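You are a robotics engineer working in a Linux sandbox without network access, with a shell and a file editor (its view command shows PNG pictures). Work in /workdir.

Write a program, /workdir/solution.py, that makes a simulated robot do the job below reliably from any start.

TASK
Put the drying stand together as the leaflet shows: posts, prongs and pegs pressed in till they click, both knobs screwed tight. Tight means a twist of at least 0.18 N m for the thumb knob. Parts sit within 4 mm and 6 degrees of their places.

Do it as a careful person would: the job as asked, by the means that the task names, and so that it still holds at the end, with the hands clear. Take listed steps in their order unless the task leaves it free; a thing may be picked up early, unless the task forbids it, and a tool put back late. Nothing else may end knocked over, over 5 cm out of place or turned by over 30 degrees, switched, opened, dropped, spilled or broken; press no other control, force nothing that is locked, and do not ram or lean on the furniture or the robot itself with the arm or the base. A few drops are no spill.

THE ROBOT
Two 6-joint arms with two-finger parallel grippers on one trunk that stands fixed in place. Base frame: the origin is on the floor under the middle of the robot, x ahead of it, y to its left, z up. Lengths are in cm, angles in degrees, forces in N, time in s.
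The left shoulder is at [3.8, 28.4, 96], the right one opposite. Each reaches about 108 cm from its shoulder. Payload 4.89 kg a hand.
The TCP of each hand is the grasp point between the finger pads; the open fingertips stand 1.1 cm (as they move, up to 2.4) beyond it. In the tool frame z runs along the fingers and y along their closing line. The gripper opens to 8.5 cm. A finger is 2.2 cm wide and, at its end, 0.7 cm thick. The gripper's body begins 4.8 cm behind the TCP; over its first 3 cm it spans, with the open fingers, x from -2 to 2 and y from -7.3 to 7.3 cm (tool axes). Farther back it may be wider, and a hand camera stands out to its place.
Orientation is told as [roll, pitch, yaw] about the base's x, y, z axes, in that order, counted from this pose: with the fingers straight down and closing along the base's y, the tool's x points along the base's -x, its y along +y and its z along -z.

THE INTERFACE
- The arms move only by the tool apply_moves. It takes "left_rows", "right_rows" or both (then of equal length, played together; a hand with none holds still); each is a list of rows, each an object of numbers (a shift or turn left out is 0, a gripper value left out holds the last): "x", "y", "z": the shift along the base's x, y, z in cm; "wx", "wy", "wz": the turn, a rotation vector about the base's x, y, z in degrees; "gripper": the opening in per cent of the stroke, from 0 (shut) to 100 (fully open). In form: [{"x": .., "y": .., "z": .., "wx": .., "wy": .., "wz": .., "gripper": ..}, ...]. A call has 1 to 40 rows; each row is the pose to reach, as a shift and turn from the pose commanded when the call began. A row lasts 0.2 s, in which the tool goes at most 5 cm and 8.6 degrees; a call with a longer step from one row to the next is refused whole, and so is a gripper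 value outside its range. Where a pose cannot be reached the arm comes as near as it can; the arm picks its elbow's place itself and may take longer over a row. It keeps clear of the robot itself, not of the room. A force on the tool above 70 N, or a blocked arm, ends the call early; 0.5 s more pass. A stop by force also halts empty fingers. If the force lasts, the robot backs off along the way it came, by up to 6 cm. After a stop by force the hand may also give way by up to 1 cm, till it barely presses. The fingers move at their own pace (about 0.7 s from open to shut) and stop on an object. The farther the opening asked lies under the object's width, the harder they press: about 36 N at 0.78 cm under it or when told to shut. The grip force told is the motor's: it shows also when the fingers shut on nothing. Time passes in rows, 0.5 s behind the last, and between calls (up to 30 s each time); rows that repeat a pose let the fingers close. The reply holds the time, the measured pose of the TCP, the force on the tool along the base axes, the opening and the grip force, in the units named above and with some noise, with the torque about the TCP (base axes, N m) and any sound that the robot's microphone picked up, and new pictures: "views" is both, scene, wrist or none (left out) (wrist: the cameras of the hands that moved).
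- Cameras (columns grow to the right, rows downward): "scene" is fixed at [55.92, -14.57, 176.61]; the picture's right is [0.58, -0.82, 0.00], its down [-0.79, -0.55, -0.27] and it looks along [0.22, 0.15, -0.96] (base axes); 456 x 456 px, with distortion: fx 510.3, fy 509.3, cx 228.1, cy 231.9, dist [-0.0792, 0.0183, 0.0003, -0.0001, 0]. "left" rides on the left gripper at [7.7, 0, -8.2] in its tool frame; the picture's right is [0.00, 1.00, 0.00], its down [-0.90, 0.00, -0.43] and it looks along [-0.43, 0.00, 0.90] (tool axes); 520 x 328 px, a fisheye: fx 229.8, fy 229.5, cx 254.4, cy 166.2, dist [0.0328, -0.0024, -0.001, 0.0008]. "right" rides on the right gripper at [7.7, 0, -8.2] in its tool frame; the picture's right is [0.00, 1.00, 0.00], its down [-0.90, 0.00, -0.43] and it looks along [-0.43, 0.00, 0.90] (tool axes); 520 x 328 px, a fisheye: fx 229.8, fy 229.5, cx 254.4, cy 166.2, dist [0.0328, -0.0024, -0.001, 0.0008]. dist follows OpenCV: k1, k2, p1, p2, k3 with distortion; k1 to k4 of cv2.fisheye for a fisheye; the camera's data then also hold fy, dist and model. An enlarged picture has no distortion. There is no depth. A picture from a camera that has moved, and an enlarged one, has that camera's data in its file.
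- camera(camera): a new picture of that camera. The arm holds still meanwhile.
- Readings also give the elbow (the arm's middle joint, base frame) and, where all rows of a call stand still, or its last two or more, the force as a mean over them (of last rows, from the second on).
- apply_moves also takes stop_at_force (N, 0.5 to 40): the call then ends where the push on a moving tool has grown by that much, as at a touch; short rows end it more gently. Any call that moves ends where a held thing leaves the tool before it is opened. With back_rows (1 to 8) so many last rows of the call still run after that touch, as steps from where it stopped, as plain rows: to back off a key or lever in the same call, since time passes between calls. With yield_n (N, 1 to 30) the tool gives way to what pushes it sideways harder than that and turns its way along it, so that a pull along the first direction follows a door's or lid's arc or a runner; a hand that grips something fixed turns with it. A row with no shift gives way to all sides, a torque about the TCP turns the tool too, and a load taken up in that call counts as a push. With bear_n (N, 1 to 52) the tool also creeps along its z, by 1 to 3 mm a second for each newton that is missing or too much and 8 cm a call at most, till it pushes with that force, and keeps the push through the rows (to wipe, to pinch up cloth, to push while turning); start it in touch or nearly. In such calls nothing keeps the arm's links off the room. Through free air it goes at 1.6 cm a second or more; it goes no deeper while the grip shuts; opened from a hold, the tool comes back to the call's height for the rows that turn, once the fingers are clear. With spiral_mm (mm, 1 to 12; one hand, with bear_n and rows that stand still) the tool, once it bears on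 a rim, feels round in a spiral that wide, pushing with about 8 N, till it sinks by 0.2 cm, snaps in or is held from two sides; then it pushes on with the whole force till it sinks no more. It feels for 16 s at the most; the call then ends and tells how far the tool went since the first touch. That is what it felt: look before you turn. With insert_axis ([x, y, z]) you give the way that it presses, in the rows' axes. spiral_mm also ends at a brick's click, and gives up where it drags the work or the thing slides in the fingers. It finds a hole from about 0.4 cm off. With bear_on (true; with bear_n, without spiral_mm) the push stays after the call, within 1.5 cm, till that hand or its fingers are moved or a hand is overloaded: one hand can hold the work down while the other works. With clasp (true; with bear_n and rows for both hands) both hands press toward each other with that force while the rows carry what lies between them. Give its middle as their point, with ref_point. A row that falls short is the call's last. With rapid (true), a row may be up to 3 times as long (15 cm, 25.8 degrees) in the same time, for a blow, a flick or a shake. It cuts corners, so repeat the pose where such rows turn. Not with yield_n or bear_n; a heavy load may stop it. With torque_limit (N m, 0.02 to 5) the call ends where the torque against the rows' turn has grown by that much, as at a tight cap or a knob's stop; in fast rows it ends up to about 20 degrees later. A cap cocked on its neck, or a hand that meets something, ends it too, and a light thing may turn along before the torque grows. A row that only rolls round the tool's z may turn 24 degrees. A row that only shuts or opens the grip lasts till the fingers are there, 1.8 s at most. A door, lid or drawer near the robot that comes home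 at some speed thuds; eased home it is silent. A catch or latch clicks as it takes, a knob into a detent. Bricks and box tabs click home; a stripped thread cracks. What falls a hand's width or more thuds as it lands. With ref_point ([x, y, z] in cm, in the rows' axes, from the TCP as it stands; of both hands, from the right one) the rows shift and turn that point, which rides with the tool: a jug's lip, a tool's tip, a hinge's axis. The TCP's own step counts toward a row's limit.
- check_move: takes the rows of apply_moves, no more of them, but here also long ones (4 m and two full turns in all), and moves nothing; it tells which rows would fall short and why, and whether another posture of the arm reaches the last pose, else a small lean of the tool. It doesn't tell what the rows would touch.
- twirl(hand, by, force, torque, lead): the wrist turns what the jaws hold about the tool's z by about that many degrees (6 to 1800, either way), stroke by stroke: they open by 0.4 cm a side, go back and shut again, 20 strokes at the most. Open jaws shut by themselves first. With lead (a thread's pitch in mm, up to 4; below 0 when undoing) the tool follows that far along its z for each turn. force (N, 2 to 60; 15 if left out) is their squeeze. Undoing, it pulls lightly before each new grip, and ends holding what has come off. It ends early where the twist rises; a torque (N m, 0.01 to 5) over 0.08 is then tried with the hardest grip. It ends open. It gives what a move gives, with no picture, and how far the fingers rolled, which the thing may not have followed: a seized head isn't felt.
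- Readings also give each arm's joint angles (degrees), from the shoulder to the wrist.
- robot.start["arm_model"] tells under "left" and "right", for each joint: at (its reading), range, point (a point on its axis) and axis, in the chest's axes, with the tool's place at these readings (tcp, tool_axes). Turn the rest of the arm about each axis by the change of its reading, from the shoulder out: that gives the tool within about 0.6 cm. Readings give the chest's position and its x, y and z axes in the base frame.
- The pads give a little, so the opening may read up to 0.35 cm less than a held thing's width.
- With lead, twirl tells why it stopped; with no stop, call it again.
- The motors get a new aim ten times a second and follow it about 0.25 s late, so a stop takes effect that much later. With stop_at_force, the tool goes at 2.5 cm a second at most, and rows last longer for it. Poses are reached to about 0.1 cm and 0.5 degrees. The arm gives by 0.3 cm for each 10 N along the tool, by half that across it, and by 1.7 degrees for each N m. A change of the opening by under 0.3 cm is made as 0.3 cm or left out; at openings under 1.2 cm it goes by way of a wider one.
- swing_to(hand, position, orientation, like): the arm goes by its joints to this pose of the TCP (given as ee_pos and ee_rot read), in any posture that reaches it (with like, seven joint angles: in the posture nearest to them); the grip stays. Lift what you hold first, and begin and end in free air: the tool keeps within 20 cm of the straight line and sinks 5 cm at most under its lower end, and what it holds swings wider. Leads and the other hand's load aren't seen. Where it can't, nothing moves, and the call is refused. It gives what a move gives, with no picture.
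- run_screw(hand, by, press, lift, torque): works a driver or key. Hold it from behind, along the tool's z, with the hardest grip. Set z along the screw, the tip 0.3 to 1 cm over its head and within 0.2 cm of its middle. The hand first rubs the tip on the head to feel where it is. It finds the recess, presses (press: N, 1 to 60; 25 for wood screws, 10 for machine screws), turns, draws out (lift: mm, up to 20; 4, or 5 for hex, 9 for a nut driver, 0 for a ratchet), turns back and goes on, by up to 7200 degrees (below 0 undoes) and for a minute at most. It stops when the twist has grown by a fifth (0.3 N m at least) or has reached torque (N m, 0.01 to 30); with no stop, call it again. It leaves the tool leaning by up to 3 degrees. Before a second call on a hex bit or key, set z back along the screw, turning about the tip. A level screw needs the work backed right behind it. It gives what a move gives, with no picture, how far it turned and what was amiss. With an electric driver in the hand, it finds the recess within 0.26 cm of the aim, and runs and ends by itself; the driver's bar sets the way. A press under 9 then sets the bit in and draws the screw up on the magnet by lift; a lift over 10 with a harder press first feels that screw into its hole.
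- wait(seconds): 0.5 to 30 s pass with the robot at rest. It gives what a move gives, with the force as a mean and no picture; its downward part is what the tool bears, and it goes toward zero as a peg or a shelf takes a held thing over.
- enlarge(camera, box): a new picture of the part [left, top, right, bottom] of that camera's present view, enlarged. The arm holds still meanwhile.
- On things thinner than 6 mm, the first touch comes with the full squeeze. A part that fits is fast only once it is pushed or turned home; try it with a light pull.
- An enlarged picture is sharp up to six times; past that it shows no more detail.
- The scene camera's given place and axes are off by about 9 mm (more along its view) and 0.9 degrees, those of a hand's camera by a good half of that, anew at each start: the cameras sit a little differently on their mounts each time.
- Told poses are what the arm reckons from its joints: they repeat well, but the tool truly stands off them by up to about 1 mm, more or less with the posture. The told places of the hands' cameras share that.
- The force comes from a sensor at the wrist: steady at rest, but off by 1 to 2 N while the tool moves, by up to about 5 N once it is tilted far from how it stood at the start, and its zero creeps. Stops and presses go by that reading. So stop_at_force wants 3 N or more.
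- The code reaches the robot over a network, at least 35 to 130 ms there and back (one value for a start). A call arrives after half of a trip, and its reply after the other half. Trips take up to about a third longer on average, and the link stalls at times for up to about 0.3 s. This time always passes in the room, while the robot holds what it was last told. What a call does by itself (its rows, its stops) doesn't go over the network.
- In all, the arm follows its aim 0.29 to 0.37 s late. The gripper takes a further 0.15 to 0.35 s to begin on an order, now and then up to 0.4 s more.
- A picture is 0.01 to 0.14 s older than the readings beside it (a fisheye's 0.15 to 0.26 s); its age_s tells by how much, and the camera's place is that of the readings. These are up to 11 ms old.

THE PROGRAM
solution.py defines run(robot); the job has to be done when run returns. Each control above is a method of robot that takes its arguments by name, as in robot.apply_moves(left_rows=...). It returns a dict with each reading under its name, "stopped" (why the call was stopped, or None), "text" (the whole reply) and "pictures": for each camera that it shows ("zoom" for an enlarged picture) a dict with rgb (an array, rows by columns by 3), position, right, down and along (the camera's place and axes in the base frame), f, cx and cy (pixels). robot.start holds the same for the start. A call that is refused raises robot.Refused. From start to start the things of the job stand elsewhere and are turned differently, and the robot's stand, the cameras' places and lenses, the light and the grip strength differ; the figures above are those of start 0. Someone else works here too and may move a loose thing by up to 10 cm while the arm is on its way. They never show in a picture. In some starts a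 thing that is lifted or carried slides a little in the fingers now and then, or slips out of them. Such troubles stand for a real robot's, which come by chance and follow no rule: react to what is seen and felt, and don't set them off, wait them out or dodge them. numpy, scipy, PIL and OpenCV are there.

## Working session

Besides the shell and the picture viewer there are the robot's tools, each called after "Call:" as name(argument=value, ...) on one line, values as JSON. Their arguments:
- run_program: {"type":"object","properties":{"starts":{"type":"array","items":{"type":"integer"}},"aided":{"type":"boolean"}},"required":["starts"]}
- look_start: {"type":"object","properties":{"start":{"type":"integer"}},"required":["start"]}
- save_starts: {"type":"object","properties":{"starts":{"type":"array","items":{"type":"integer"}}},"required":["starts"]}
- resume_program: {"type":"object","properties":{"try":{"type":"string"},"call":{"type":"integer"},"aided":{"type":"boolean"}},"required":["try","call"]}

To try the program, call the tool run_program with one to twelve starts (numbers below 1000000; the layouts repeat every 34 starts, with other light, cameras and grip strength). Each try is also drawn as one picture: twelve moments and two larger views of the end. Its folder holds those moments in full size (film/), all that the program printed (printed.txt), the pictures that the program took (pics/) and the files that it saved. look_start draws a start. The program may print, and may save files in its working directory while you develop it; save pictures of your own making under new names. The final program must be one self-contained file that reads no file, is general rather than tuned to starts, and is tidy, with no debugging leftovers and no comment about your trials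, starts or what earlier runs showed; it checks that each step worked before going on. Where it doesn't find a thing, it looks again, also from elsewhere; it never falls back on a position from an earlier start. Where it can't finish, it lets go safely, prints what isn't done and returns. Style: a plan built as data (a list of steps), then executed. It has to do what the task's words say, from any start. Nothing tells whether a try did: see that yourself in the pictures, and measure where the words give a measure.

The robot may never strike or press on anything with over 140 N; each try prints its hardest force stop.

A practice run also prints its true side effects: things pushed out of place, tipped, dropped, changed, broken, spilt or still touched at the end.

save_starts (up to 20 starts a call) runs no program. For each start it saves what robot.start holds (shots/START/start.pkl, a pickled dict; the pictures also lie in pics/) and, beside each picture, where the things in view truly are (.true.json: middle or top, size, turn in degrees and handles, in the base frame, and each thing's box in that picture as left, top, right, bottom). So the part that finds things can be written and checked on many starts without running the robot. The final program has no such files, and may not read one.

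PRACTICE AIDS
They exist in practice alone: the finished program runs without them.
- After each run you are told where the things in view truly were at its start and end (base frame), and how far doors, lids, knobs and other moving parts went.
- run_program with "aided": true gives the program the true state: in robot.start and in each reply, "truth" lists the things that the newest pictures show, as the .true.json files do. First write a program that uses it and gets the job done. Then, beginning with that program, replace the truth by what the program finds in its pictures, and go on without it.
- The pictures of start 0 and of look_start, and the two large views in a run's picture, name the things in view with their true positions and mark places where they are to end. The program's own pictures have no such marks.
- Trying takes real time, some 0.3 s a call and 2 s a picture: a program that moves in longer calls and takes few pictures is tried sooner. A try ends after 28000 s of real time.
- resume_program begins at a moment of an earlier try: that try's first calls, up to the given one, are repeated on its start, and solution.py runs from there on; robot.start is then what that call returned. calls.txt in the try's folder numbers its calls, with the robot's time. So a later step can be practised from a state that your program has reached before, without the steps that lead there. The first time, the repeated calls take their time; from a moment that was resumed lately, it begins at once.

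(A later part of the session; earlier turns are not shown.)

```bash
cd /workdir; cat src/10_geometry.py src/20_things.py src/30_arm.py
```

```text
"""Assemble the drying stand in the order of its leaflet.

Every thing is a small solid model.  The models are found in the pictures by colour and fitted
to their edges; they also serve as the obstacles for planning grips and paths.  Lengths are in
cm, angles in degrees, forces in N, and poses are 4 x 4 matrices in the robot's base frame.
"""
import itertools
from dataclasses import dataclass, field
from functools import cached_property

import cv2
import numpy as np
from scipy import ndimage
from scipy.optimize import least_squares
from scipy.spatial.transform import Rotation

# ---------------------------------------------------------------------------- geometry

UP = np.array([0.0, 0.0, 1.0])
TOOL_DOWN = np.diag([-1.0, 1.0, -1.0, 1.0])


def pose(shift=(0, 0, 0), turn=(0, 0, 0)):
    """The pose with this shift and this rotation vector."""
    result = np.eye(4)
    result[:3, :3] = cv2.Rodrigues(np.radians(np.asarray(turn, float)))[0]
    result[:3, 3] = shift
    return result


def yawed(angle):
    return pose(turn=(0, 0, angle))


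def inverse(frame):
    return np.linalg.inv(frame)


def place(frame, points):
    """Points given in a frame (or in each of many frames), told in the base frame."""
    points = np.asarray(points, float)
    if frame.ndim == 2:
        return points @ frame[:3, :3].T + frame[:3, 3]
    return points @ frame[:, :3, :3].transpose(0, 2, 1) + frame[:, None, :3, 3]


def shifted(frame, shift):
    result = np.array(frame)
    result[..., :3, 3] += shift
    return result


def turned(frame, turn, about):
    """A frame after a turn about a point."""
    return pose(about, turn) @ pose(-np.asarray(about)) @ frame


def turn_between(start, end):
    """The rotation vector that takes one frame's axes to another's."""
    change = end[..., :3, :3] @ np.swapaxes(start[..., :3, :3], -1, -2)
    return Rotation.from_matrix(change).as_rotvec(degrees=True)


def length(vector):
    return np.linalg.norm(vector, axis=-1)


def unit(vector):
    return vector / np.maximum(length(vector), 1e-9)[..., None]


def lean(frame):
    """The angle of a frame's z axis from the vertical."""
    return np.degrees(np.arccos(np.clip(frame[2, 2], -1, 1)))


def heading(frame):
    return np.degrees(np.arctan2(frame[1, 0], frame[0, 0]))


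def circle(x, y, z, radius, count=32):
    angle = np.arange(count) * 2 * np.pi / count
    return np.c_[x + radius * np.cos(angle), y + radius * np.sin(angle), np.full(count, z)]


def rectangle(x, y, z, half_x, half_y):
    return np.array([(x + a * half_x, y + b * half_y, z)
                     for a, b in ((1, 1), (-1, 1), (-1, -1), (1, -1))])


@dataclass
class Solid:
    """A convex piece: its corners for the cameras, and a box or cylinder for collisions."""
    corners: np.ndarray
    frame: np.ndarray
    half: np.ndarray
    is_round: bool
    colour: str = None

    def at(self, frame):
        return Solid(place(frame, self.corners), frame @ self.frame, self.half, self.is_round,
                     self.colour)

    def distance(self, points):
        beyond = np.abs((points - self.frame[:3, 3]) @ self.frame[:3, :3])
        if self.is_round:
            beyond = np.c_[np.hypot(beyond[:, 0], beyond[:, 1]), beyond[:, 2]] - self.half[1:]
        else:
            beyond -= self.half
        return length(np.maximum(beyond, 0)) + np.minimum(beyond.max(axis=1), 0)

    def entry(self, eye, rays):
        """How far each ray from the eye runs before it meets this solid; infinite if it misses."""
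        eye, rays = (eye - self.frame[:3, 3]) @ self.frame[:3, :3], rays @ self.frame[:3, :3] + 1e-9
        ends = np.sort([(-self.half - eye) / rays, (self.half - eye) / rays], axis=0)
        enter, leave = ends[0].max(axis=1), ends[1].min(axis=1)
        if self.is_round:
            square = (rays[:, :2] ** 2).sum(axis=1)
            closest = -(rays[:, :2] @ eye[:2]) / square
            chord = closest ** 2 - (eye[:2] @ eye[:2] - self.half[0] ** 2) / square
            chord = np.sign(chord) * np.sqrt(np.abs(chord))
            enter, leave = np.maximum(enter, closest - chord), np.minimum(leave, closest + chord)
        return np.where((enter < leave) & (leave > 0), enter, np.inf)


def box(x, y, z, colour=None):
    """The box that spans these three ranges."""
    spans = np.array([x, y, z], float)
    return Solid(np.array(list(itertools.product(*spans))), pose(spans.mean(axis=1)),
                 np.abs(spans[:, 1] - spans[:, 0]) / 2, False, colour)


def lathe(profile, colour=None, x=0.0, y=0.0):
    """The round solid with this convex profile of (height, radius) pairs."""
    heights, radii = np.array(profile, float).T
    corners = np.vstack([circle(x, y, z, radius) for z, radius in profile])
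    half = np.array([radii.max(), radii.max(), np.ptp(heights) / 2])
    return Solid(corners, pose((x, y, heights.min() + half[2])), half, True, colour)


def clearance(points, radii, solids, enough=3.0):
    """For each row of spheres, its least distance to the solids, up to what is enough."""
    flat = points.reshape(-1, 3)
    radii = np.broadcast_to(radii, points.shape[:-1]).ravel()
    least = np.full(len(flat), enough)
    reach = radii + enough
    x, y, z = flat.T.copy()
    for solid in solids:
        middle = solid.frame[:3, 3]
        extent = np.abs(solid.frame[:3, :3]) @ solid.half
        near = np.flatnonzero(z - reach < middle[2] + extent[2])
        near = near[np.abs(x[near] - middle[0]) - reach[near] < extent[0]]
        near = near[np.abs(y[near] - middle[1]) - reach[near] < extent[1]]
        if len(near):
            least[near] = np.minimum(least[near], solid.distance(flat[near]) - radii[near])
    return least.reshape(points.shape[:-1]).min(axis=-1)


# ---------------------------------------------------------------------------- the things

TABLE = 74.0
BASE_TOP, SOCKET_DEPTH, PIN_LENGTH, POST_HEIGHT, RAIL_HEIGHT = 3.5, 2.7, 1.5, 17.0, 1.2
BOARD_TOP, BLOCK_TOP = 0.8, 2.6
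SOCKETS = [(12.0, 4.6), (-12.0, 4.6)]
PRONG_HOLES = [(-13.8, -3.0), (-7.0, -3.0)]
PEG_HOLES = [(-0.2, -3.0), (6.6, -3.0)]
RING = (13.4, -3.0)


@dataclass(eq=False)
class Shape:
    """A kind of thing.  Its frame has the origin at the middle of its foot and z up."""
    name: str
    solids: list
    width: float = 0.0
    symmetry: int = 1
    holes: list = field(default_factory=list)
    rims: list = field(default_factory=list)
    spheres: np.ndarray = None

    @cached_property
    def height(self):
        return max(solid.corners[:, 2].max() for solid in self.solids)

    @cached_property
    def girth(self):
        """About how long the thing's outline is."""
        return 2 * np.ptp(np.vstack([solid.corners for solid in self.solids]), axis=0).sum()


def column(low, high, radius):
    """Spheres that cover an upright rod."""
    heights = np.linspace(low + 0.6 * radius, high - 0.6 * radius,
                          int((high - low) / radius / 1.2) + 1)
    return np.array([(0, 0, z, 1.1 * radius) for z in heights])


def rod(name, height, pin, colour):
    solids = [lathe([(PIN_LENGTH + 0.4, 0.65), (height - 0.3, 0.65), (height, 0.48)], colour),
              lathe([(PIN_LENGTH, 0.95), (PIN_LENGTH + 0.4, 0.95)], colour),
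              lathe([(0, 0.55 * pin), (0.5, pin), (PIN_LENGTH, pin)], colour)]
    spheres = np.vstack([column(0, PIN_LENGTH, pin), [(0, 0, 1.7, 1.0)], column(2, height, 0.65)])
    return Shape(name, solids, width=1.3, symmetry=0, spheres=spheres)


POST = Shape("post", [box((-0.9, 0.9), (-0.9, 0.9), (0, POST_HEIGHT), "wood"),
                      lathe([(POST_HEIGHT, 0.4), (19, 0.4)])],
             width=1.8, symmetry=4,
             spheres=np.vstack([column(0.3, POST_HEIGHT, 1.1), column(POST_HEIGHT, 19, 0.45)]))
PRONG = rod("prong", 15.0, 0.46, "cream")
PEG = rod("peg", 9.5, 0.36, "green")
RAIL = Shape("rail", [box((-14, 14), (-1.1, 1.1), (0, RAIL_HEIGHT), "wood")],
             width=2.2, symmetry=2, holes=[circle(x, 0, RAIL_HEIGHT, 0.5) for x in (-12, 12)],
             spheres=np.array([(x, y, 0.6, 0.8) for x in np.linspace(-13.4, 13.4, 25)
                               for y in (-0.5, 0.5)]))
KNOB = Shape("knob", [lathe([(0, 1.47), (1.7, 1.47), (2.0, 1.2)], "cream")], width=3.0, symmetry=0,
             spheres=np.c_[circle(0, 0, 1.0, 0.55, 6), np.full(6, 1.15)])
HOLDER = Shape("holder", [lathe([(0, 2.7), (8.8, 2.7)], "steel")], width=5.4, symmetry=0,
               rims=[circle(0, 0, 8.8, 2.7)],
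               spheres=np.vstack([np.c_[circle(0, 0, z, 1.7, 10), np.full(10, 1.15)]
                                  for z in np.linspace(0.9, 7.9, 6)]))
BASE = Shape("base", [box((-17, 17), (-7, 7), (0, BASE_TOP - 0.02)),
                      box((-17, 17), (-7, 7), (BASE_TOP - 0.02, BASE_TOP), "white"),
                      lathe([(BASE_TOP, 3.4), (BASE_TOP + 0.8, 3.4)], None, *RING)],
             holes=[rectangle(*at, BASE_TOP, 0.94, 0.94) for at in SOCKETS]
             + [circle(*at, BASE_TOP, 0.5) for at in PRONG_HOLES]
             + [circle(*at, BASE_TOP, 0.4) for at in PEG_HOLES])
BOARD = Shape("board", [box((-15.5, 15.5), (-8.5, 8.5), (0, BOARD_TOP), "board"),
                        box((-15.5, 15.5), (2.2, 8.2), (BOARD_TOP, BLOCK_TOP), "board")]
              + [box((x - 0.5, x + 0.5), (-8.3, -4.3), (BOARD_TOP, 1.8), "board") for x in (-7.5, 7.5)])
BOARD_SLOTS = [(shape, pose((x, 5.2, z))) for shape, x, z in (
    (POST, -12.5, 0.8), (POST, -7.5, 0.8), (PRONG, -2.5, 1.1), (PRONG, 2.5, 1.1),
    (PEG, 7.5, 1.1), (PEG, 12.5, 1.1))]
LEAFLET = Shape("leaflet", [box((-21, 21), (0, 0.1), (0, 28.2), "white").at(
    pose((0, -9.65, 0), (-20, 0, 0))), box((-21, 21), (0, 9.7), (0, 26.5))])
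ROOM = [box((61, 140), (-110, 110), (0, TABLE)), box((122, 140), (-110, 110), (0, 200)),
        box((20, 140), (82, 110), (0, 200)), box((20, 140), (-110, -82), (0, 200)),
        box((-25, 22), (-50, 50), (0, 90))]


@dataclass(eq=False)
class Thing:
    shape: Shape
    pose: np.ndarray
    fitted: bool = False

    @property
    def solids(self):
        return [solid.at(self.pose) for solid in self.shape.solids]

    @property
    def middle(self):
        return place(self.pose, (0, 0, self.shape.height / 2))


# ---------------------------------------------------------------------------- the robot's shape

HANDS = ("left", "right")
SHOULDER = np.array([6.0, 42.0, 96.0])
UPPER_ARM, FOREARM, WRIST_OFFSET, WRIST_LINK, TOOL_LENGTH = 42.5, 39.2, 13.4, 10.0, 24.21
JOINT_LOW = np.array([-60.0, -45.0, 13.0, -30.0, 25.0, -171.0])
JOINT_HIGH = np.array([80.0, 100.0, 150.0, 230.0, 155.0, 171.0])
STROKE = 8.5
PAD_LENGTH, PAD_HALF_WIDTH = 3.75, 1.1
CAMERA = np.array([7.7, 0.0, -8.2])
MIRROR = np.diag([1.0, -1.0, 1.0, 1.0])


def outward_to(hand, point):
    """The level direction from a hand's shoulder to a point."""
    return unit((point - SHOULDER * (1, 1 if hand == "left" else -1, 1)) * (1, 1, 0))


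def arm_plane(swing):
    """The outward and the sideways direction of the left arm's plane."""
    cos, sin, zero = np.cos(swing), np.sin(swing), np.zeros_like(swing)
    return np.stack([cos, -sin, zero], -1), np.stack([sin, cos, zero], -1)


def in_plane(angle, outward):
    return np.sin(angle)[:, None] * outward + np.cos(angle)[:, None] * UP


def forward(hand, joints):
    """The tool poses of these joint angles, and the centres of the arm's collision spheres."""
    q = np.radians(np.atleast_2d(joints)).T
    outward, side = arm_plane(q[0])
    elbow = SHOULDER + UPPER_ARM * in_plane(q[1], outward)
    wrist = elbow + FOREARM * in_plane(q[1] + q[2], outward)
    pitch = q[1] + q[2] - q[3] + np.pi / 2
    link = in_plane(pitch, outward)
    knee = wrist - WRIST_OFFSET * side
    hub = knee + WRIST_LINK * link
    z = np.sin(q[4])[:, None] * in_plane(pitch + np.pi / 2, outward) - np.cos(q[4])[:, None] * side
    x = -np.cos(q[5])[:, None] * link + np.sin(q[5])[:, None] * np.cross(z, link)
    tools = np.tile(np.eye(4), (len(x), 1, 1))
    tools[:, :3] = np.stack([x, np.cross(z, x), z, hub + TOOL_LENGTH * z], -1)
    centres = np.stack([elbow + share * (wrist - elbow) for share in np.linspace(0, 1, 7)]
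                       + [elbow - 7 * side, elbow - 15 * side, wrist + 3 * side, wrist - 7 * side,
                          knee, knee - 3 * link, knee + 5 * link, hub, hub - 3 * z, hub + 4 * z], 1)
    if hand == "right":
        return MIRROR @ tools @ MIRROR, centres * (1, -1, 1)
    return tools, centres


ARM_RADII = np.array([7.5, 6, 6, 6, 6, 6, 6, 7.5, 7.5, 6, 6, 6, 6, 6, 5.5, 5.5, 5.2])


def solve(hand, tools):
    """The elbow-up joint angles for these tool poses; NaN where a pose is out of reach."""
    tools = np.asarray(tools).reshape(-1, 4, 4)
    if hand == "right":
        tools = MIRROR @ tools @ MIRROR
    x, z = tools[:, :3, 0], tools[:, :3, 2]
    hub = tools[:, :3, 3] - TOOL_LENGTH * z - SHOULDER
    with np.errstate(invalid="ignore"):
        swing = -np.arctan2(hub[:, 1], hub[:, 0]) - np.arcsin(WRIST_OFFSET / length(hub[:, :2]))
        outward, side = arm_plane(swing)
        pitch = np.arctan2(-z[:, 2], (z * outward).sum(1))
        link = in_plane(pitch, outward)
        wrist = hub - WRIST_LINK * link
        out, high = (wrist * outward).sum(1), wrist[:, 2]
        bend = np.arccos((out ** 2 + high ** 2 - UPPER_ARM ** 2 - FOREARM ** 2)
                         / (2 * UPPER_ARM * FOREARM))
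        lift = np.arctan2(out, high) - np.arctan2(FOREARM * np.sin(bend),
                                                  UPPER_ARM + FOREARM * np.cos(bend))
        roll = np.arctan2((x * np.cross(z, link)).sum(1), -(x * link).sum(1))
        return np.degrees(np.stack([swing, lift, bend, lift + bend + np.pi / 2 - pitch,
                                    np.arccos(-(z * side).sum(1)), roll], 1))


def in_range(joints):
    pitch = joints[..., 1] + joints[..., 2] - joints[..., 3] + 90
    return (((joints >= JOINT_LOW) & (joints <= JOINT_HIGH)).all(axis=-1)
            & (pitch > 10) & (pitch < 145))


def knuckle(gap):
    """Where a finger's linkage ends, as (y, z) in the tool frame."""
    y = 0.77 + gap / 2
    return y, np.sqrt(5.75 ** 2 - (y - 1.32) ** 2) - 7.75


def fingertip(gap):
    return knuckle(gap)[1] + 4.45


def hand_spheres(gap):
    """Rows of (x, y, z, radius) that cover the hand at this opening."""
    y, z = knuckle(gap)
    tip = fingertip(gap)
    finger = [(x, gap / 2 + 0.35, tip - back, 0.45)
              for x in (-0.75, 0, 0.75) for back in (0.35, 1.1, 1.9, 2.7, 3.4)]
    finger += [(x, y + out, z + ahead, 0.95) for x in (-0.7, 0.7)
               for out, ahead in ((0.2, 0), (0.9, -0.3), (1.8, -0.65))]
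    finger += [(x, y + 0.2, z + 1.0, 0.7) for x in (-0.6, 0.6)]
    finger += [(x, y + share * (1.32 - y) + 0.2, z + share * (-7.75 - z), 0.9)
               for x in (-1.3, 1.3) for share in (0.05, 0.3, 0.55)]
    outer = np.array([5.6 + 0.13 * gap, -7.0 - 0.2 * (gap - 3)])
    finger += [(x, *(outer + share * (np.array([y + 1.8, z - 0.65]) - outer)), 1.1)
               for x in (-0.5, 0.5) for share in (0, 0.25, 0.5, 0.75)]
    finger += [(x, across, -6.2, 1.5) for x in (-0.9, 0.9) for across in (0.8, 2.4)]
    finger += [(0, 4.0, -8.2, 2.0), (0, 1.8, -8.3, 3.0)]
    finger = np.array(finger)
    body = [(0, 0, -11, 4.4), (0, 0, -14, 4.6), (0, 0, -17, 4.8), (5.5, 0, -11.5, 2.2),
            (8.4, 0, -9.7, 2.9)]
    return np.vstack([finger, finger * (1, -1, 1, 1), body])


def hand_clearance(tools, spheres, solids):
    return clearance(place(tools, spheres[:, :3]), spheres[:, 3], solids)


def arm_clearance(hand, joints, spheres, solids):
    """The clearance of the arm and of the spheres that ride on its tool; -9 if out of range."""
    result = np.full(len(joints), -9.0)
    good = in_range(joints)
    if good.any():
        tools, centres = forward(hand, joints[good])
        result[good] = np.minimum(hand_clearance(tools, spheres, solids),
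                                  clearance(centres, ARM_RADII, solids))
    return result


def arm_solids(hand, tool):
    """An arm that stands still, as an obstacle for the other one."""
    centres = np.vstack([forward(hand, solve(hand, tool))[1][0],
                         place(tool, [(0, 0, -12), (0, 0, -4), CAMERA])])
    return [box(*np.c_[centre - 7.5, centre + 7.5]) for centre in centres]


def tool_pose(position, azimuth, tilt):
    """The tool leaning by tilt, its fingers pointing down and toward azimuth."""
    return pose(position, (0, 0, azimuth)) @ pose(turn=(0, -tilt, 0)) @ TOOL_DOWN
```

```bash
cd /workdir; cat src/40_planning.py src/50_vision.py
```

```text
# ---------------------------------------------------------------------------- planning

TILTS = {0: 0.5, 12: 0.1, 22: 0.0, 31: 0.1, 39: 0.4, 46: 0.8, 53: 1.5, 60: 2.5,
         -12: 0.9, -24: 1.5, -36: 2.5}
PAD_HEIGHTS = {"post": (15.2, 16.4), "prong": (13.0, 13.9), "peg": (7.5, 8.4), "holder": (7.4, 8.2)}
APPROACH = 6.0
SAFE = 2.0


def grips(shape):
    """Ways to hold a part, each a tool pose in the part's frame with a cost."""
    tip = fingertip(shape.width)
    for tilt, cost in TILTS.items():
        sin, cos = np.sin(np.radians(tilt)), np.cos(np.radians(tilt))
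        if shape.name in PAD_HEIGHTS:
            for rank, height in enumerate(PAD_HEIGHTS[shape.name]):
                grip = tool_pose((0, 0, height), 0, tilt) @ pose((0, 0, PAD_LENGTH / 2 - tip))
                yield grip, cost + 0.5 * rank
        elif shape is KNOB and abs(tilt) < 50:
            across = 0.4 * sin
            back = (0.85 - (PAD_HALF_WIDTH - abs(across)) * abs(sin)) / cos
            yield tool_pose((0, 0, 1.2), 0, tilt) @ pose((-across, 0, back - tip)), abs(tilt) / 25
        elif shape is RAIL and abs(tilt) < 40:
            for along, (corner, depth_cost) in itertools.product((5, 4, 6.5, 2.5, 0),
                                                                 ((-0.3, 0), (0.3, 0.4))):
                edge = (-along, 0, corner + PAD_HALF_WIDTH * abs(sin))
                unseen = max(0, 4.5 + min(tilt, 0) / 6 - along)
                yield (tool_pose(edge, 0, tilt) @ pose((0, 0, -tip)),
                       abs(tilt) / 25 + depth_cost + 0.5 * unseen + 0.05 * along)


def equivalents(shape, frame, step=10):
    """All poses in which a part looks the same as in this one."""
    count = shape.symmetry or 360 // step
    return np.array([frame @ yawed(360 * i / count) for i in range(count)])


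def opening(shape):
    """How far the fingers open to take a part or to leave it."""
    return shape.width + 1.3


def load_spheres(shape, grip):
    """The spheres of a part that is held with this grip, in the tool frame."""
    return np.c_[place(inverse(grip), shape.spheres[:, :3]), shape.spheres[:, 3]]


def strain(joints):
    """A cost for postures near the arm's limits."""
    return (np.maximum(0, 32 - joints[..., 2]) / 10 + np.maximum(0, np.abs(joints[..., 5]) - 120) / 60
            + np.abs(joints[..., 4] - 90) / 60 + np.abs(joints[..., 5]) / 500)


def crowding(room):
    """A cost for a small clearance; infinite for none."""
    return np.where(room > 0.08, 3 * np.maximum(0, 1 - room / 1.2) ** 2, np.inf)


@dataclass
class Visit:
    """The tool's pose where it takes or leaves a part, and the shift that frees the open hand."""
    tool: np.ndarray
    away: np.ndarray
    cost: float


def best_visit(hand, shape, grip, frames, rise, solids):
    """The best of these poses of a part for a grip; the part has to go up and down by rise."""
    tools = frames @ grip
    lifted = shifted(tools, rise * UP)
    low, high = solve(hand, tools), solve(hand, lifted)
    keep = in_range(low) & in_range(high) & (np.abs(low - high).max(axis=1) < 60)
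    if not keep.any():
        return None
    frames, tools, low, high = frames[keep], tools[keep], low[keep], high[keep]
    shut, spread = hand_spheres(shape.width), hand_spheres(opening(shape))
    loaded = np.vstack([shut, load_spheres(shape, grip)])
    room = np.minimum.reduce([arm_clearance(hand, low, shut, solids),
                              arm_clearance(hand, low, spread, solids),
                              arm_clearance(hand, (low + high) / 2, shut, solids),
                              arm_clearance(hand, high, loaded, solids)])
    cost = crowding(room) + np.maximum(strain(low), strain(high))
    best = None
    for i in np.argsort(cost)[:4]:
        if np.isinf(cost[i]) or (best and best.cost <= cost[i]):
            break
        own = [solid.at(frames[i]) for solid in shape.solids]
        for rank, way in enumerate((-tools[i, :3, 2], frames[i, :3, 2], UP)):
            line = np.array([shifted(tools[i], way * far) for far in np.linspace(0, APPROACH, 8)])
            joints = solve(hand, line)
            others = arm_clearance(hand, joints, spread, solids)
            if np.abs(joints - low[i]).max() < 60 and hand_clearance(line, spread, own).min() > 0:
                total = (cost[i] - crowding(room[i]) + crowding(min(room[i], others.min()))
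                         + crowding(others[-1] - 0.3) / 2 + 0.2 * rank)
                if total < (best.cost if best else np.inf):
                    best = Visit(tools[i], way * APPROACH, float(total))
    return best


class Router:
    """Finds a path in joint space on which the arm, the hand and its load keep clear."""

    SPREAD = np.array([9.0, 12.0, 18.0, 20.0, 18.0, 35.0])
    WEIGHT = np.array([1.5, 1.5, 1.0, 0.6, 0.6, 0.45])

    def __init__(self, hand, spheres, solids, start, goal):
        self.hand, self.spheres, self.solids = hand, spheres, solids
        self.ends = solve(hand, np.array([start, goal]))
        self.end_points = np.array([start[:3, 3], goal[:3, 3]])
        self.end_room = self.room(self.ends)[0]
        self.random = np.random.default_rng(0)

    def room(self, joints):
        tools, centres = forward(self.hand, joints)
        return np.minimum(hand_clearance(tools, self.spheres, self.solids),
                          clearance(centres, ARM_RADII, self.solids)), tools[:, :3, 3]

    def is_free(self, first, second):
        """Whether a straight piece keeps SAFE, or near the ends nearly the room found there."""
        count = int(self.distance(first, second) / 0.8) + 2
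        joints = np.linspace(first, second, count)
        for part in (joints[::5], joints):
            room, points = self.room(part)
            far = length(points[:, None] - self.end_points)
            wanted = np.minimum(SAFE, (self.end_room - 0.25 * np.abs(self.end_room) - 0.02
                                       + 0.1 * far).min(axis=1))
            if (room < wanted).any():
                return False
        return True

    def distance(self, first, second):
        return length((first - second) * self.WEIGHT)

    def sample(self):
        while True:
            share = self.random.choice([0, 1, self.random.random()])
            joints = self.ends[0] + share * (self.ends[1] - self.ends[0])
            joints = joints + self.SPREAD * self.random.normal(size=6) * self.random.uniform(0.1, 1.2)
            joints[1] -= self.random.uniform(0, 10)
            if in_range(joints):
                return joints

    def escapes(self):
        """Postures straight above and behind either end, the nearest first."""
        for far, tool in itertools.product((4, 8, 13, 20, 28), forward(self.hand, self.ends)[0]):
            home = -outward_to(self.hand, tool[:3, 3])
            for way in (UP, -tool[:3, 2], UP + 0.5 * home, 0.4 * UP + home):
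                joints = solve(self.hand, shifted(tool, far * unit(way)))[0]
                if in_range(joints):
                    yield joints

    def connect(self, tries=1200):
        """Grow a tree from either end until the two can be joined."""
        trees = [[[self.ends[0]]], [[self.ends[1]]]]
        for joints in itertools.chain(self.escapes(), (self.sample() for _ in range(tries))):
            if self.room(joints[None])[0][0] < min(self.end_room.min(), SAFE) - 0.1:
                continue
            branches = []
            for tree in trees:
                nearest = sorted(tree, key=lambda branch: self.distance(branch[-1], joints))[:2]
                branch = next((b for b in nearest if self.is_free(b[-1], joints)), None)
                if branch:
                    tree.append(branch + [joints])
                    branches.append(branch)
            if len(branches) == 2:
                return branches[0] + [joints] + branches[1][::-1]
        return None

    def shorten(self, path):
        for _ in range(25):
            i = self.random.integers(1, len(path) - 1)
            before, after = path[i - 1], path[i + 1]
            if self.is_free(before, after):
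                del path[i]
                if len(path) == 2:
                    break
                continue
            toward = before + self.random.random() * (after - before)
            nearer = path[i] + self.random.uniform(0.15, 0.5) * (toward - path[i])
            if self.is_free(before, nearer) and self.is_free(nearer, after):
                path[i] = nearer
        return path

    def path(self):
        """The corners of a free path from the start to the goal, or None."""
        if np.isnan(self.ends).any():
            return None
        if self.is_free(*self.ends):
            return list(self.ends)
        path = self.connect()
        return path and self.shorten(path)


# ---------------------------------------------------------------------------- seeing

# A colour is a stretch in the plane (log R/G, log G/B), counted from the grey of the mat.
COLOURS = {"white": ((-0.035, -0.035), (0.0, 0.0), 0.03),
           "steel": ((-0.03, -0.03), (0.2, 0.25), 0.06),
           "cream": ((-0.02, 0.085), (0.045, 0.24), 0.025),
           "wood": ((0.075, 0.16), (0.2, 0.35), 0.028),
           "board": ((0.15, 0.12), (0.24, 0.22), 0.028),
           "green": ((-0.13, 0.2), (-0.22, 0.32), 0.05),
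           "yellow": ((0.1, 0.6), (0.2, 1.1), 0.08),
           "blue": ((-0.22, -0.28), (-0.5, -0.7), 0.09)}
TONES = np.array([[0.3, 2, 0], [0.5, -2, 2], [0.2, 0, -2]], np.float32)
PIXEL_OFFSET = 0.25
WHITE_LEVEL = 264


@dataclass
class Camera:
    """What has been learnt about a camera: the error of its mount, and its colour cast."""
    mount: np.ndarray = field(default_factory=lambda: np.zeros(6))
    grey: np.ndarray = None


class View:
    """One picture with its lens, and the spheres of the robot that hide part of it."""

    def __init__(self, picture, camera, screens):
        self.camera, self.screens = camera, screens
        left, _, right = np.linalg.svd(np.c_[picture["right"], picture["down"], picture["along"]])
        self.told = pose(picture["position"])
        self.told[:3, :3] = left @ right
        self.model, self.distortion = picture.get("model"), picture.get("dist")
        self.focal = np.array([picture["f"], picture.get("fy", picture["f"])])
        self.centre = np.array([picture["cx"], picture["cy"]]) - PIXEL_OFFSET * bool(self.model)
        self.blur = 1.0 if self.model else 1.6
        rgb = picture["rgb"].astype(np.float32)
        self.size = np.array(rgb.shape[1::-1])
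        self.tones = rgb @ TONES
        light = -np.log(1 - cv2.GaussianBlur(rgb, (0, 0), 0.6 * self.blur) / WHITE_LEVEL)
        red, green, blue = cv2.split(np.log(light + 0.015))
        self.hues = cv2.merge([red - green, green - blue, green])
        if camera.grey is None:
            camera.grey = self.commonest_hue()
        self.hues[..., :2] -= camera.grey

    @property
    def frame(self):
        return self.told @ pose(self.camera.mount[:3], self.camera.mount[3:])

    @property
    def eye(self):
        return self.frame[:3, 3]

    def pixels(self, points):
        frame = self.frame
        local = (points - frame[:3, 3]) @ frame[:3, :3]
        flat, depth, k = local[..., :2], local[..., 2:], self.distortion
        if self.model == "fisheye":
            radius = length(flat)[..., None] + 1e-9
            angle = np.minimum(np.arctan2(radius, depth), 1.5)
            flat = flat / radius * angle * np.polyval([*k[::-1], 1], angle ** 2)
        else:
            flat = flat / np.maximum(depth, 0.01)
            if self.model:
                square = np.minimum((flat ** 2).sum(axis=-1, keepdims=True), 1)
                tangent = np.array([k[3], k[2]])
                flat = (flat * (np.polyval([k[4], k[1], k[0], 1], square) + 2 * (flat @ tangent)[..., None])
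                        + square * tangent)
        return flat * self.focal + self.centre

    def within(self, pixels, margin=2.0):
        margin = np.asarray(margin)[..., None]
        inside = ((pixels > margin) & (pixels < self.size - 1 - margin)).all(axis=-1)
        if self.model == "fisheye":
            inside &= length(pixels - self.centre) < 0.47 * self.size[0] - margin[..., 0]
        return inside

    @staticmethod
    def sample(layers, pixels):
        flat = pixels.reshape(-1, 2).astype(np.float32)
        padded = np.resize(flat, (len(flat) // 1000 + 1, 1000, 2))
        values = cv2.remap(layers, padded, None, cv2.INTER_LINEAR, borderMode=cv2.BORDER_REPLICATE)
        return values.reshape(-1, 3)[:len(flat)].reshape(*pixels.shape[:-1], 3)

    def commonest_hue(self):
        """The colour that most of the table's working area shows, which is the grey mat's."""
        pixels = self.pixels(grid((66, 96), (-25, 45), 1.0) + TABLE * UP)
        hues = self.sample(self.hues, pixels[self.within(pixels)])
        hues = hues[hues[:, 2] > -1.4, :2]
        alike = length(hues[::5, None] - hues) < 0.03
        return hues[alike[alike.sum(axis=1).argmax()]].mean(axis=0)

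    def shows(self, points, solids):
        """Which points lie in the picture with neither the robot nor a solid in front."""
        eye = self.eye
        rays, far = unit(points - eye), length(points - eye)
        free = self.within(self.pixels(points))
        centres = self.screens[:, :3] - eye
        along = rays @ centres.T
        free &= ~((along > 0) & (along - self.screens[:, 3] < far[:, None])
                  & (length(centres) ** 2 - along ** 2 < self.screens[:, 3] ** 2)).any(axis=1)
        for solid in solids:
            free &= solid.entry(eye, rays) > far - 0.15
        return free


def grid(x_range, y_range, step):
    """Level shifts that fill two ranges."""
    x, y = np.meshgrid(np.arange(x_range[0], x_range[1] + 1e-6, step),
                       np.arange(y_range[0], y_range[1] + 1e-6, step))
    return np.c_[x.ravel(), y.ravel(), np.zeros(x.size)]


def likeness(hues, colour):
    """How well these hues fit a colour, from 0 to 1."""
    start, end, spread = COLOURS[colour]
    run, offset = np.subtract(end, start), hues[..., :2] - start
    offset = offset - np.clip(offset @ run / (run @ run), 0, 1)[..., None] * run
    return np.exp(-0.5 * (offset ** 2).sum(axis=-1) / spread ** 2)


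def border_likeness(inner, outer, colour):
    """How well pairs of hues fit the inside and the outside of an edge of a thing of this colour."""
    step = inner[..., 2] - outer[..., 2]
    if colour == "hole":
        return np.clip(-step / 0.35, 0, 1)
    if colour == "steel":
        return np.minimum(1, length((inner - outer) * (3, 3, 1)) / 0.25) * likeness(inner, colour)
    same_light = np.exp(-(np.maximum(step, 0) / 0.2) ** 2) if colour != "board" else 1
    return likeness(inner, colour) * (1 - likeness(outer, colour) * same_light)


@dataclass
class Edges:
    """Points on a thing's edges, in its frame, each with its tangent and the way to the outside."""
    points: np.ndarray
    tangents: np.ndarray
    outward: np.ndarray
    colours: np.ndarray

    def __getitem__(self, chosen):
        return Edges(*(values[chosen] for values in vars(self).values()))

    def __len__(self):
        return len(self.points)


def trace(polygon, normal, spacing, colour):
    """Evenly spaced edge points round a convex polygon; normal(points) is the plane's normal there."""
    sides = np.roll(polygon, -1, axis=0) - polygon
    run = np.r_[0, np.cumsum(length(sides))]
    count = int(max(16, run[-1] / spacing))
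    along = (np.arange(count) + 0.5) * run[-1] / count
    side = np.searchsorted(run, along) - 1
    tangents = unit(sides[side])
    points = polygon[side] + (along - run[side])[:, None] * tangents
    outward = unit(np.cross(tangents, normal(points)))
    outward *= np.sign((outward * (points - polygon.mean(axis=0))).sum(axis=1))[:, None]
    return Edges(points, tangents, outward, np.full(count, colour, "U8"))


def outline(shape, frame, eye, spacing):
    """The edges that a thing in this pose shows to the eye: its silhouette, holes and rims."""
    eye = place(inverse(frame), eye)
    found = []
    for solid in shape.solids:
        if not solid.colour:
            continue
        rays = unit(solid.corners - eye)
        axis = unit(rays.mean(axis=0))
        flat = (rays / np.maximum(rays @ axis, 0.02)[:, None]) @ np.linalg.svd(axis[None])[2][1:].T
        hull = cv2.convexHull(np.float32(1000 * flat), returnPoints=False)[:, 0]
        edges = trace(solid.corners[hull], lambda points: points - eye, spacing, solid.colour)
        rays = unit(edges.points + 0.04 * edges.outward - eye)
        bare = np.ones(len(edges), bool)
        for other in shape.solids:
            if other is not solid and other.colour == solid.colour:
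                bare &= np.isinf(other.entry(eye, rays))
        found.append(edges[bare])
    for polygons, colour in ((shape.holes, "hole"), (shape.rims, "steel")):
        found += [trace(polygon, lambda points: UP, spacing, colour) for polygon in polygons
                  if unit(eye - polygon[0])[2] > 0.25]
    return Edges(*map(np.concatenate, zip(*(vars(edges).values() for edges in found))))


def visible_outline(thing, view, things, spacing):
    edges = outline(thing.shape, thing.pose, view.eye, spacing)
    others = [solid for other in things if other is not thing for solid in other.solids]
    points = place(thing.pose, edges.points + 0.04 * edges.outward)
    return edges[view.shows(points, others + thing.solids)]


def measure_edges(view, frame, edges, reach):
    """Look across each edge point, up to reach to either side, for the edge in the picture.

    Gives the pixels found, the normals there, and how well each looks like the edge sought.
    """
    points = place(frame, edges.points)
    pixels = view.pixels(points)
    along = unit(view.pixels(points + 0.01 * edges.tangents @ frame[:3, :3].T) - pixels)
    normals = along[:, ::-1] * (1, -1)
    out = view.pixels(points + 0.01 * edges.outward @ frame[:3, :3].T) - pixels
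    normals *= np.sign((normals * out).sum(axis=1))[:, None]
    radius = np.clip(reach * view.focal[0] / length(points - view.eye), 1.5 * view.blur, 40)
    depth = round(3.5 * view.blur)
    count = int(2 * radius.max()) + depth + 1
    offsets = np.arange(-count, count + 1) / 2
    lines = pixels[:, None] + offsets[:, None] * normals[:, None]
    tones = sum(view.sample(view.tones, lines + side * along[:, None]) for side in (-1, 0, 1)) / 3
    slope = 2 * ndimage.gaussian_filter1d(tones, 1.3 * view.blur, axis=1, order=1)
    strength = length(slope)
    hues = view.sample(view.hues, lines)
    inner, outer = np.roll(hues, depth, axis=1), np.roll(hues, -depth, axis=1)
    fit = np.zeros(strength.shape)
    for colour in set(edges.colours):
        rows = edges.colours == colour
        fit[rows] = border_likeness(inner[rows], outer[rows], colour)
    peak = (strength >= np.roll(strength, 1, axis=1)) & (strength > np.roll(strength, -1, axis=1))
    peak &= (np.abs(offsets) <= radius[:, None]) & (strength > 2.5 / view.blur)
    merit = peak * np.sqrt(strength) * (fit + 0.1) * np.exp(-0.5 * (offsets / radius[:, None]) ** 2)
    rows, best = np.arange(len(edges)), merit[:, 1:-1].argmax(axis=1) + 1
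    before, top, after = (strength[rows, best + step] for step in (-1, 0, 1))
    offset = offsets[best] + 0.25 * (before - after) / np.minimum(before - 2 * top + after, -1e-6)
    seen = pixels + offset[:, None] * normals
    found = (merit[rows, best] > 0) & view.within(seen, 3 * view.blur)
    return np.where(found[:, None], seen, pixels), normals, found * (fit[rows, best] + 0.1) / 1.1


def refine(loose, views, things, reaches, cameras=()):
    """Fit things, and the mounts of cameras, to the edges in the views.

    loose maps each thing to how far it may well be off: three shifts and three turns, along
    its own axes and about its middle.  Gives for each thing the share of its edges that fit.
    """
    starts = {thing: thing.pose for thing in loose}
    scales = np.array([*loose.values()] + [(0.6, 0.6, 0.6, 0.6, 0.6, 0.6)] * len(cameras), float)

    def adopt(values):
        changes = values.reshape(-1, 6) * scales
        for (thing, start), change in zip(starts.items(), changes):
            middle = thing.shape.height / 2 * UP
            thing.pose = start @ pose(middle + change[:3], change[3:]) @ pose(-middle)
        for camera, change in zip(cameras, changes[len(starts):]):
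            camera.mount = change

    def misses(thing, view, edges, seen, normals):
        return ((view.pixels(place(thing.pose, edges.points)) - seen) * normals).sum(axis=1)

    def residuals(values):
        adopt(values)
        return np.concatenate([values] + [weight * misses(*sight) for sight, weight in weighted])

    values = np.concatenate([np.zeros(6 * len(starts))] + [camera.mount / 0.6 for camera in cameras])
    for reach in reaches:
        sights = []
        for thing, view in itertools.product(loose, views):
            far = length(thing.middle - view.eye)
            spacing = max(5 * view.blur * far / view.focal[0], thing.shape.girth / 160)
            edges = visible_outline(thing, view, things, spacing)
            if len(edges):
                seen, normals, fit = measure_edges(view, thing.pose, edges, reach)
                noise = max(0.45 * view.blur, reach * view.focal[0] / far / 6)
                sights.append(((thing, view, edges, seen, normals), fit, noise))
        for _ in range(3):
            weighted = [(sight, np.sqrt(fit / (noise ** 2 + misses(*sight) ** 2 / 2) / 4))
                        for sight, fit, noise in sights]
            values = least_squares(residuals, values, method="lm", max_nfev=2).x
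            adopt(values)
    shares = {}
    for thing in loose:
        good = [(fit > 0.3) & (np.abs(misses(*sight)) < 1.5 * noise)
                for sight, fit, noise in sights if sight[0] is thing]
        shares[thing] = np.concatenate(good).mean() if good else 0.0
    return shares


def scores_in(view, shape, frame, shifts, things, depth, count):
    """How well the colours on either side of a thing's edges fit, from 0 to 1, for each shift.

    Edges that cannot be seen count as a poor fit.
    """
    edges = outline(shape, frame, view.eye, shape.girth / 60)
    edges = edges[np.unique(np.linspace(0, len(edges) - 1, count).astype(int))]
    points = place(frame, edges.points)
    across = depth * edges.outward @ frame[:3, :3].T
    spots = points + shifts[:, None]
    inner, outer = view.pixels(spots - across), view.pixels(spots + across)
    known = view.within(outer)
    if things is not None:
        known &= view.shows(points + shifts.mean(axis=0),
                            [solid for other in things for solid in other.solids])
    inner, outer = view.sample(view.hues, inner), view.sample(view.hues, outer)
    fit = np.zeros(known.shape)
    for colour in set(edges.colours):
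        some = edges.colours == colour
        fit[:, some] = border_likeness(inner[:, some], outer[:, some], colour)
    weights = np.where(known, 1, 0.3)
    return (weights * np.where(known, fit, 0.25)).sum(axis=1) / weights.sum(axis=1)


def search(shape, frames, shifts, views, depth, things=None):
    """Try a thing in these poses, each moved by these shifts; gives (score, pose), the best first.

    If the shifts are small, things may list what can hide it.
    """
    results = []
    for frame in frames:
        alive = shifts
        for count, survivors in ((12, 200), (90, 1))[len(shifts) < 400:]:
            scores = np.mean([scores_in(view, shape, frame, alive, things, depth, count)
                              for view in views], axis=0)
            alive = alive[np.argsort(-scores)[:survivors]]
        results.append((scores.max(), shifted(frame, alive[0])))
    return sorted(results, key=lambda result: -result[0])
```

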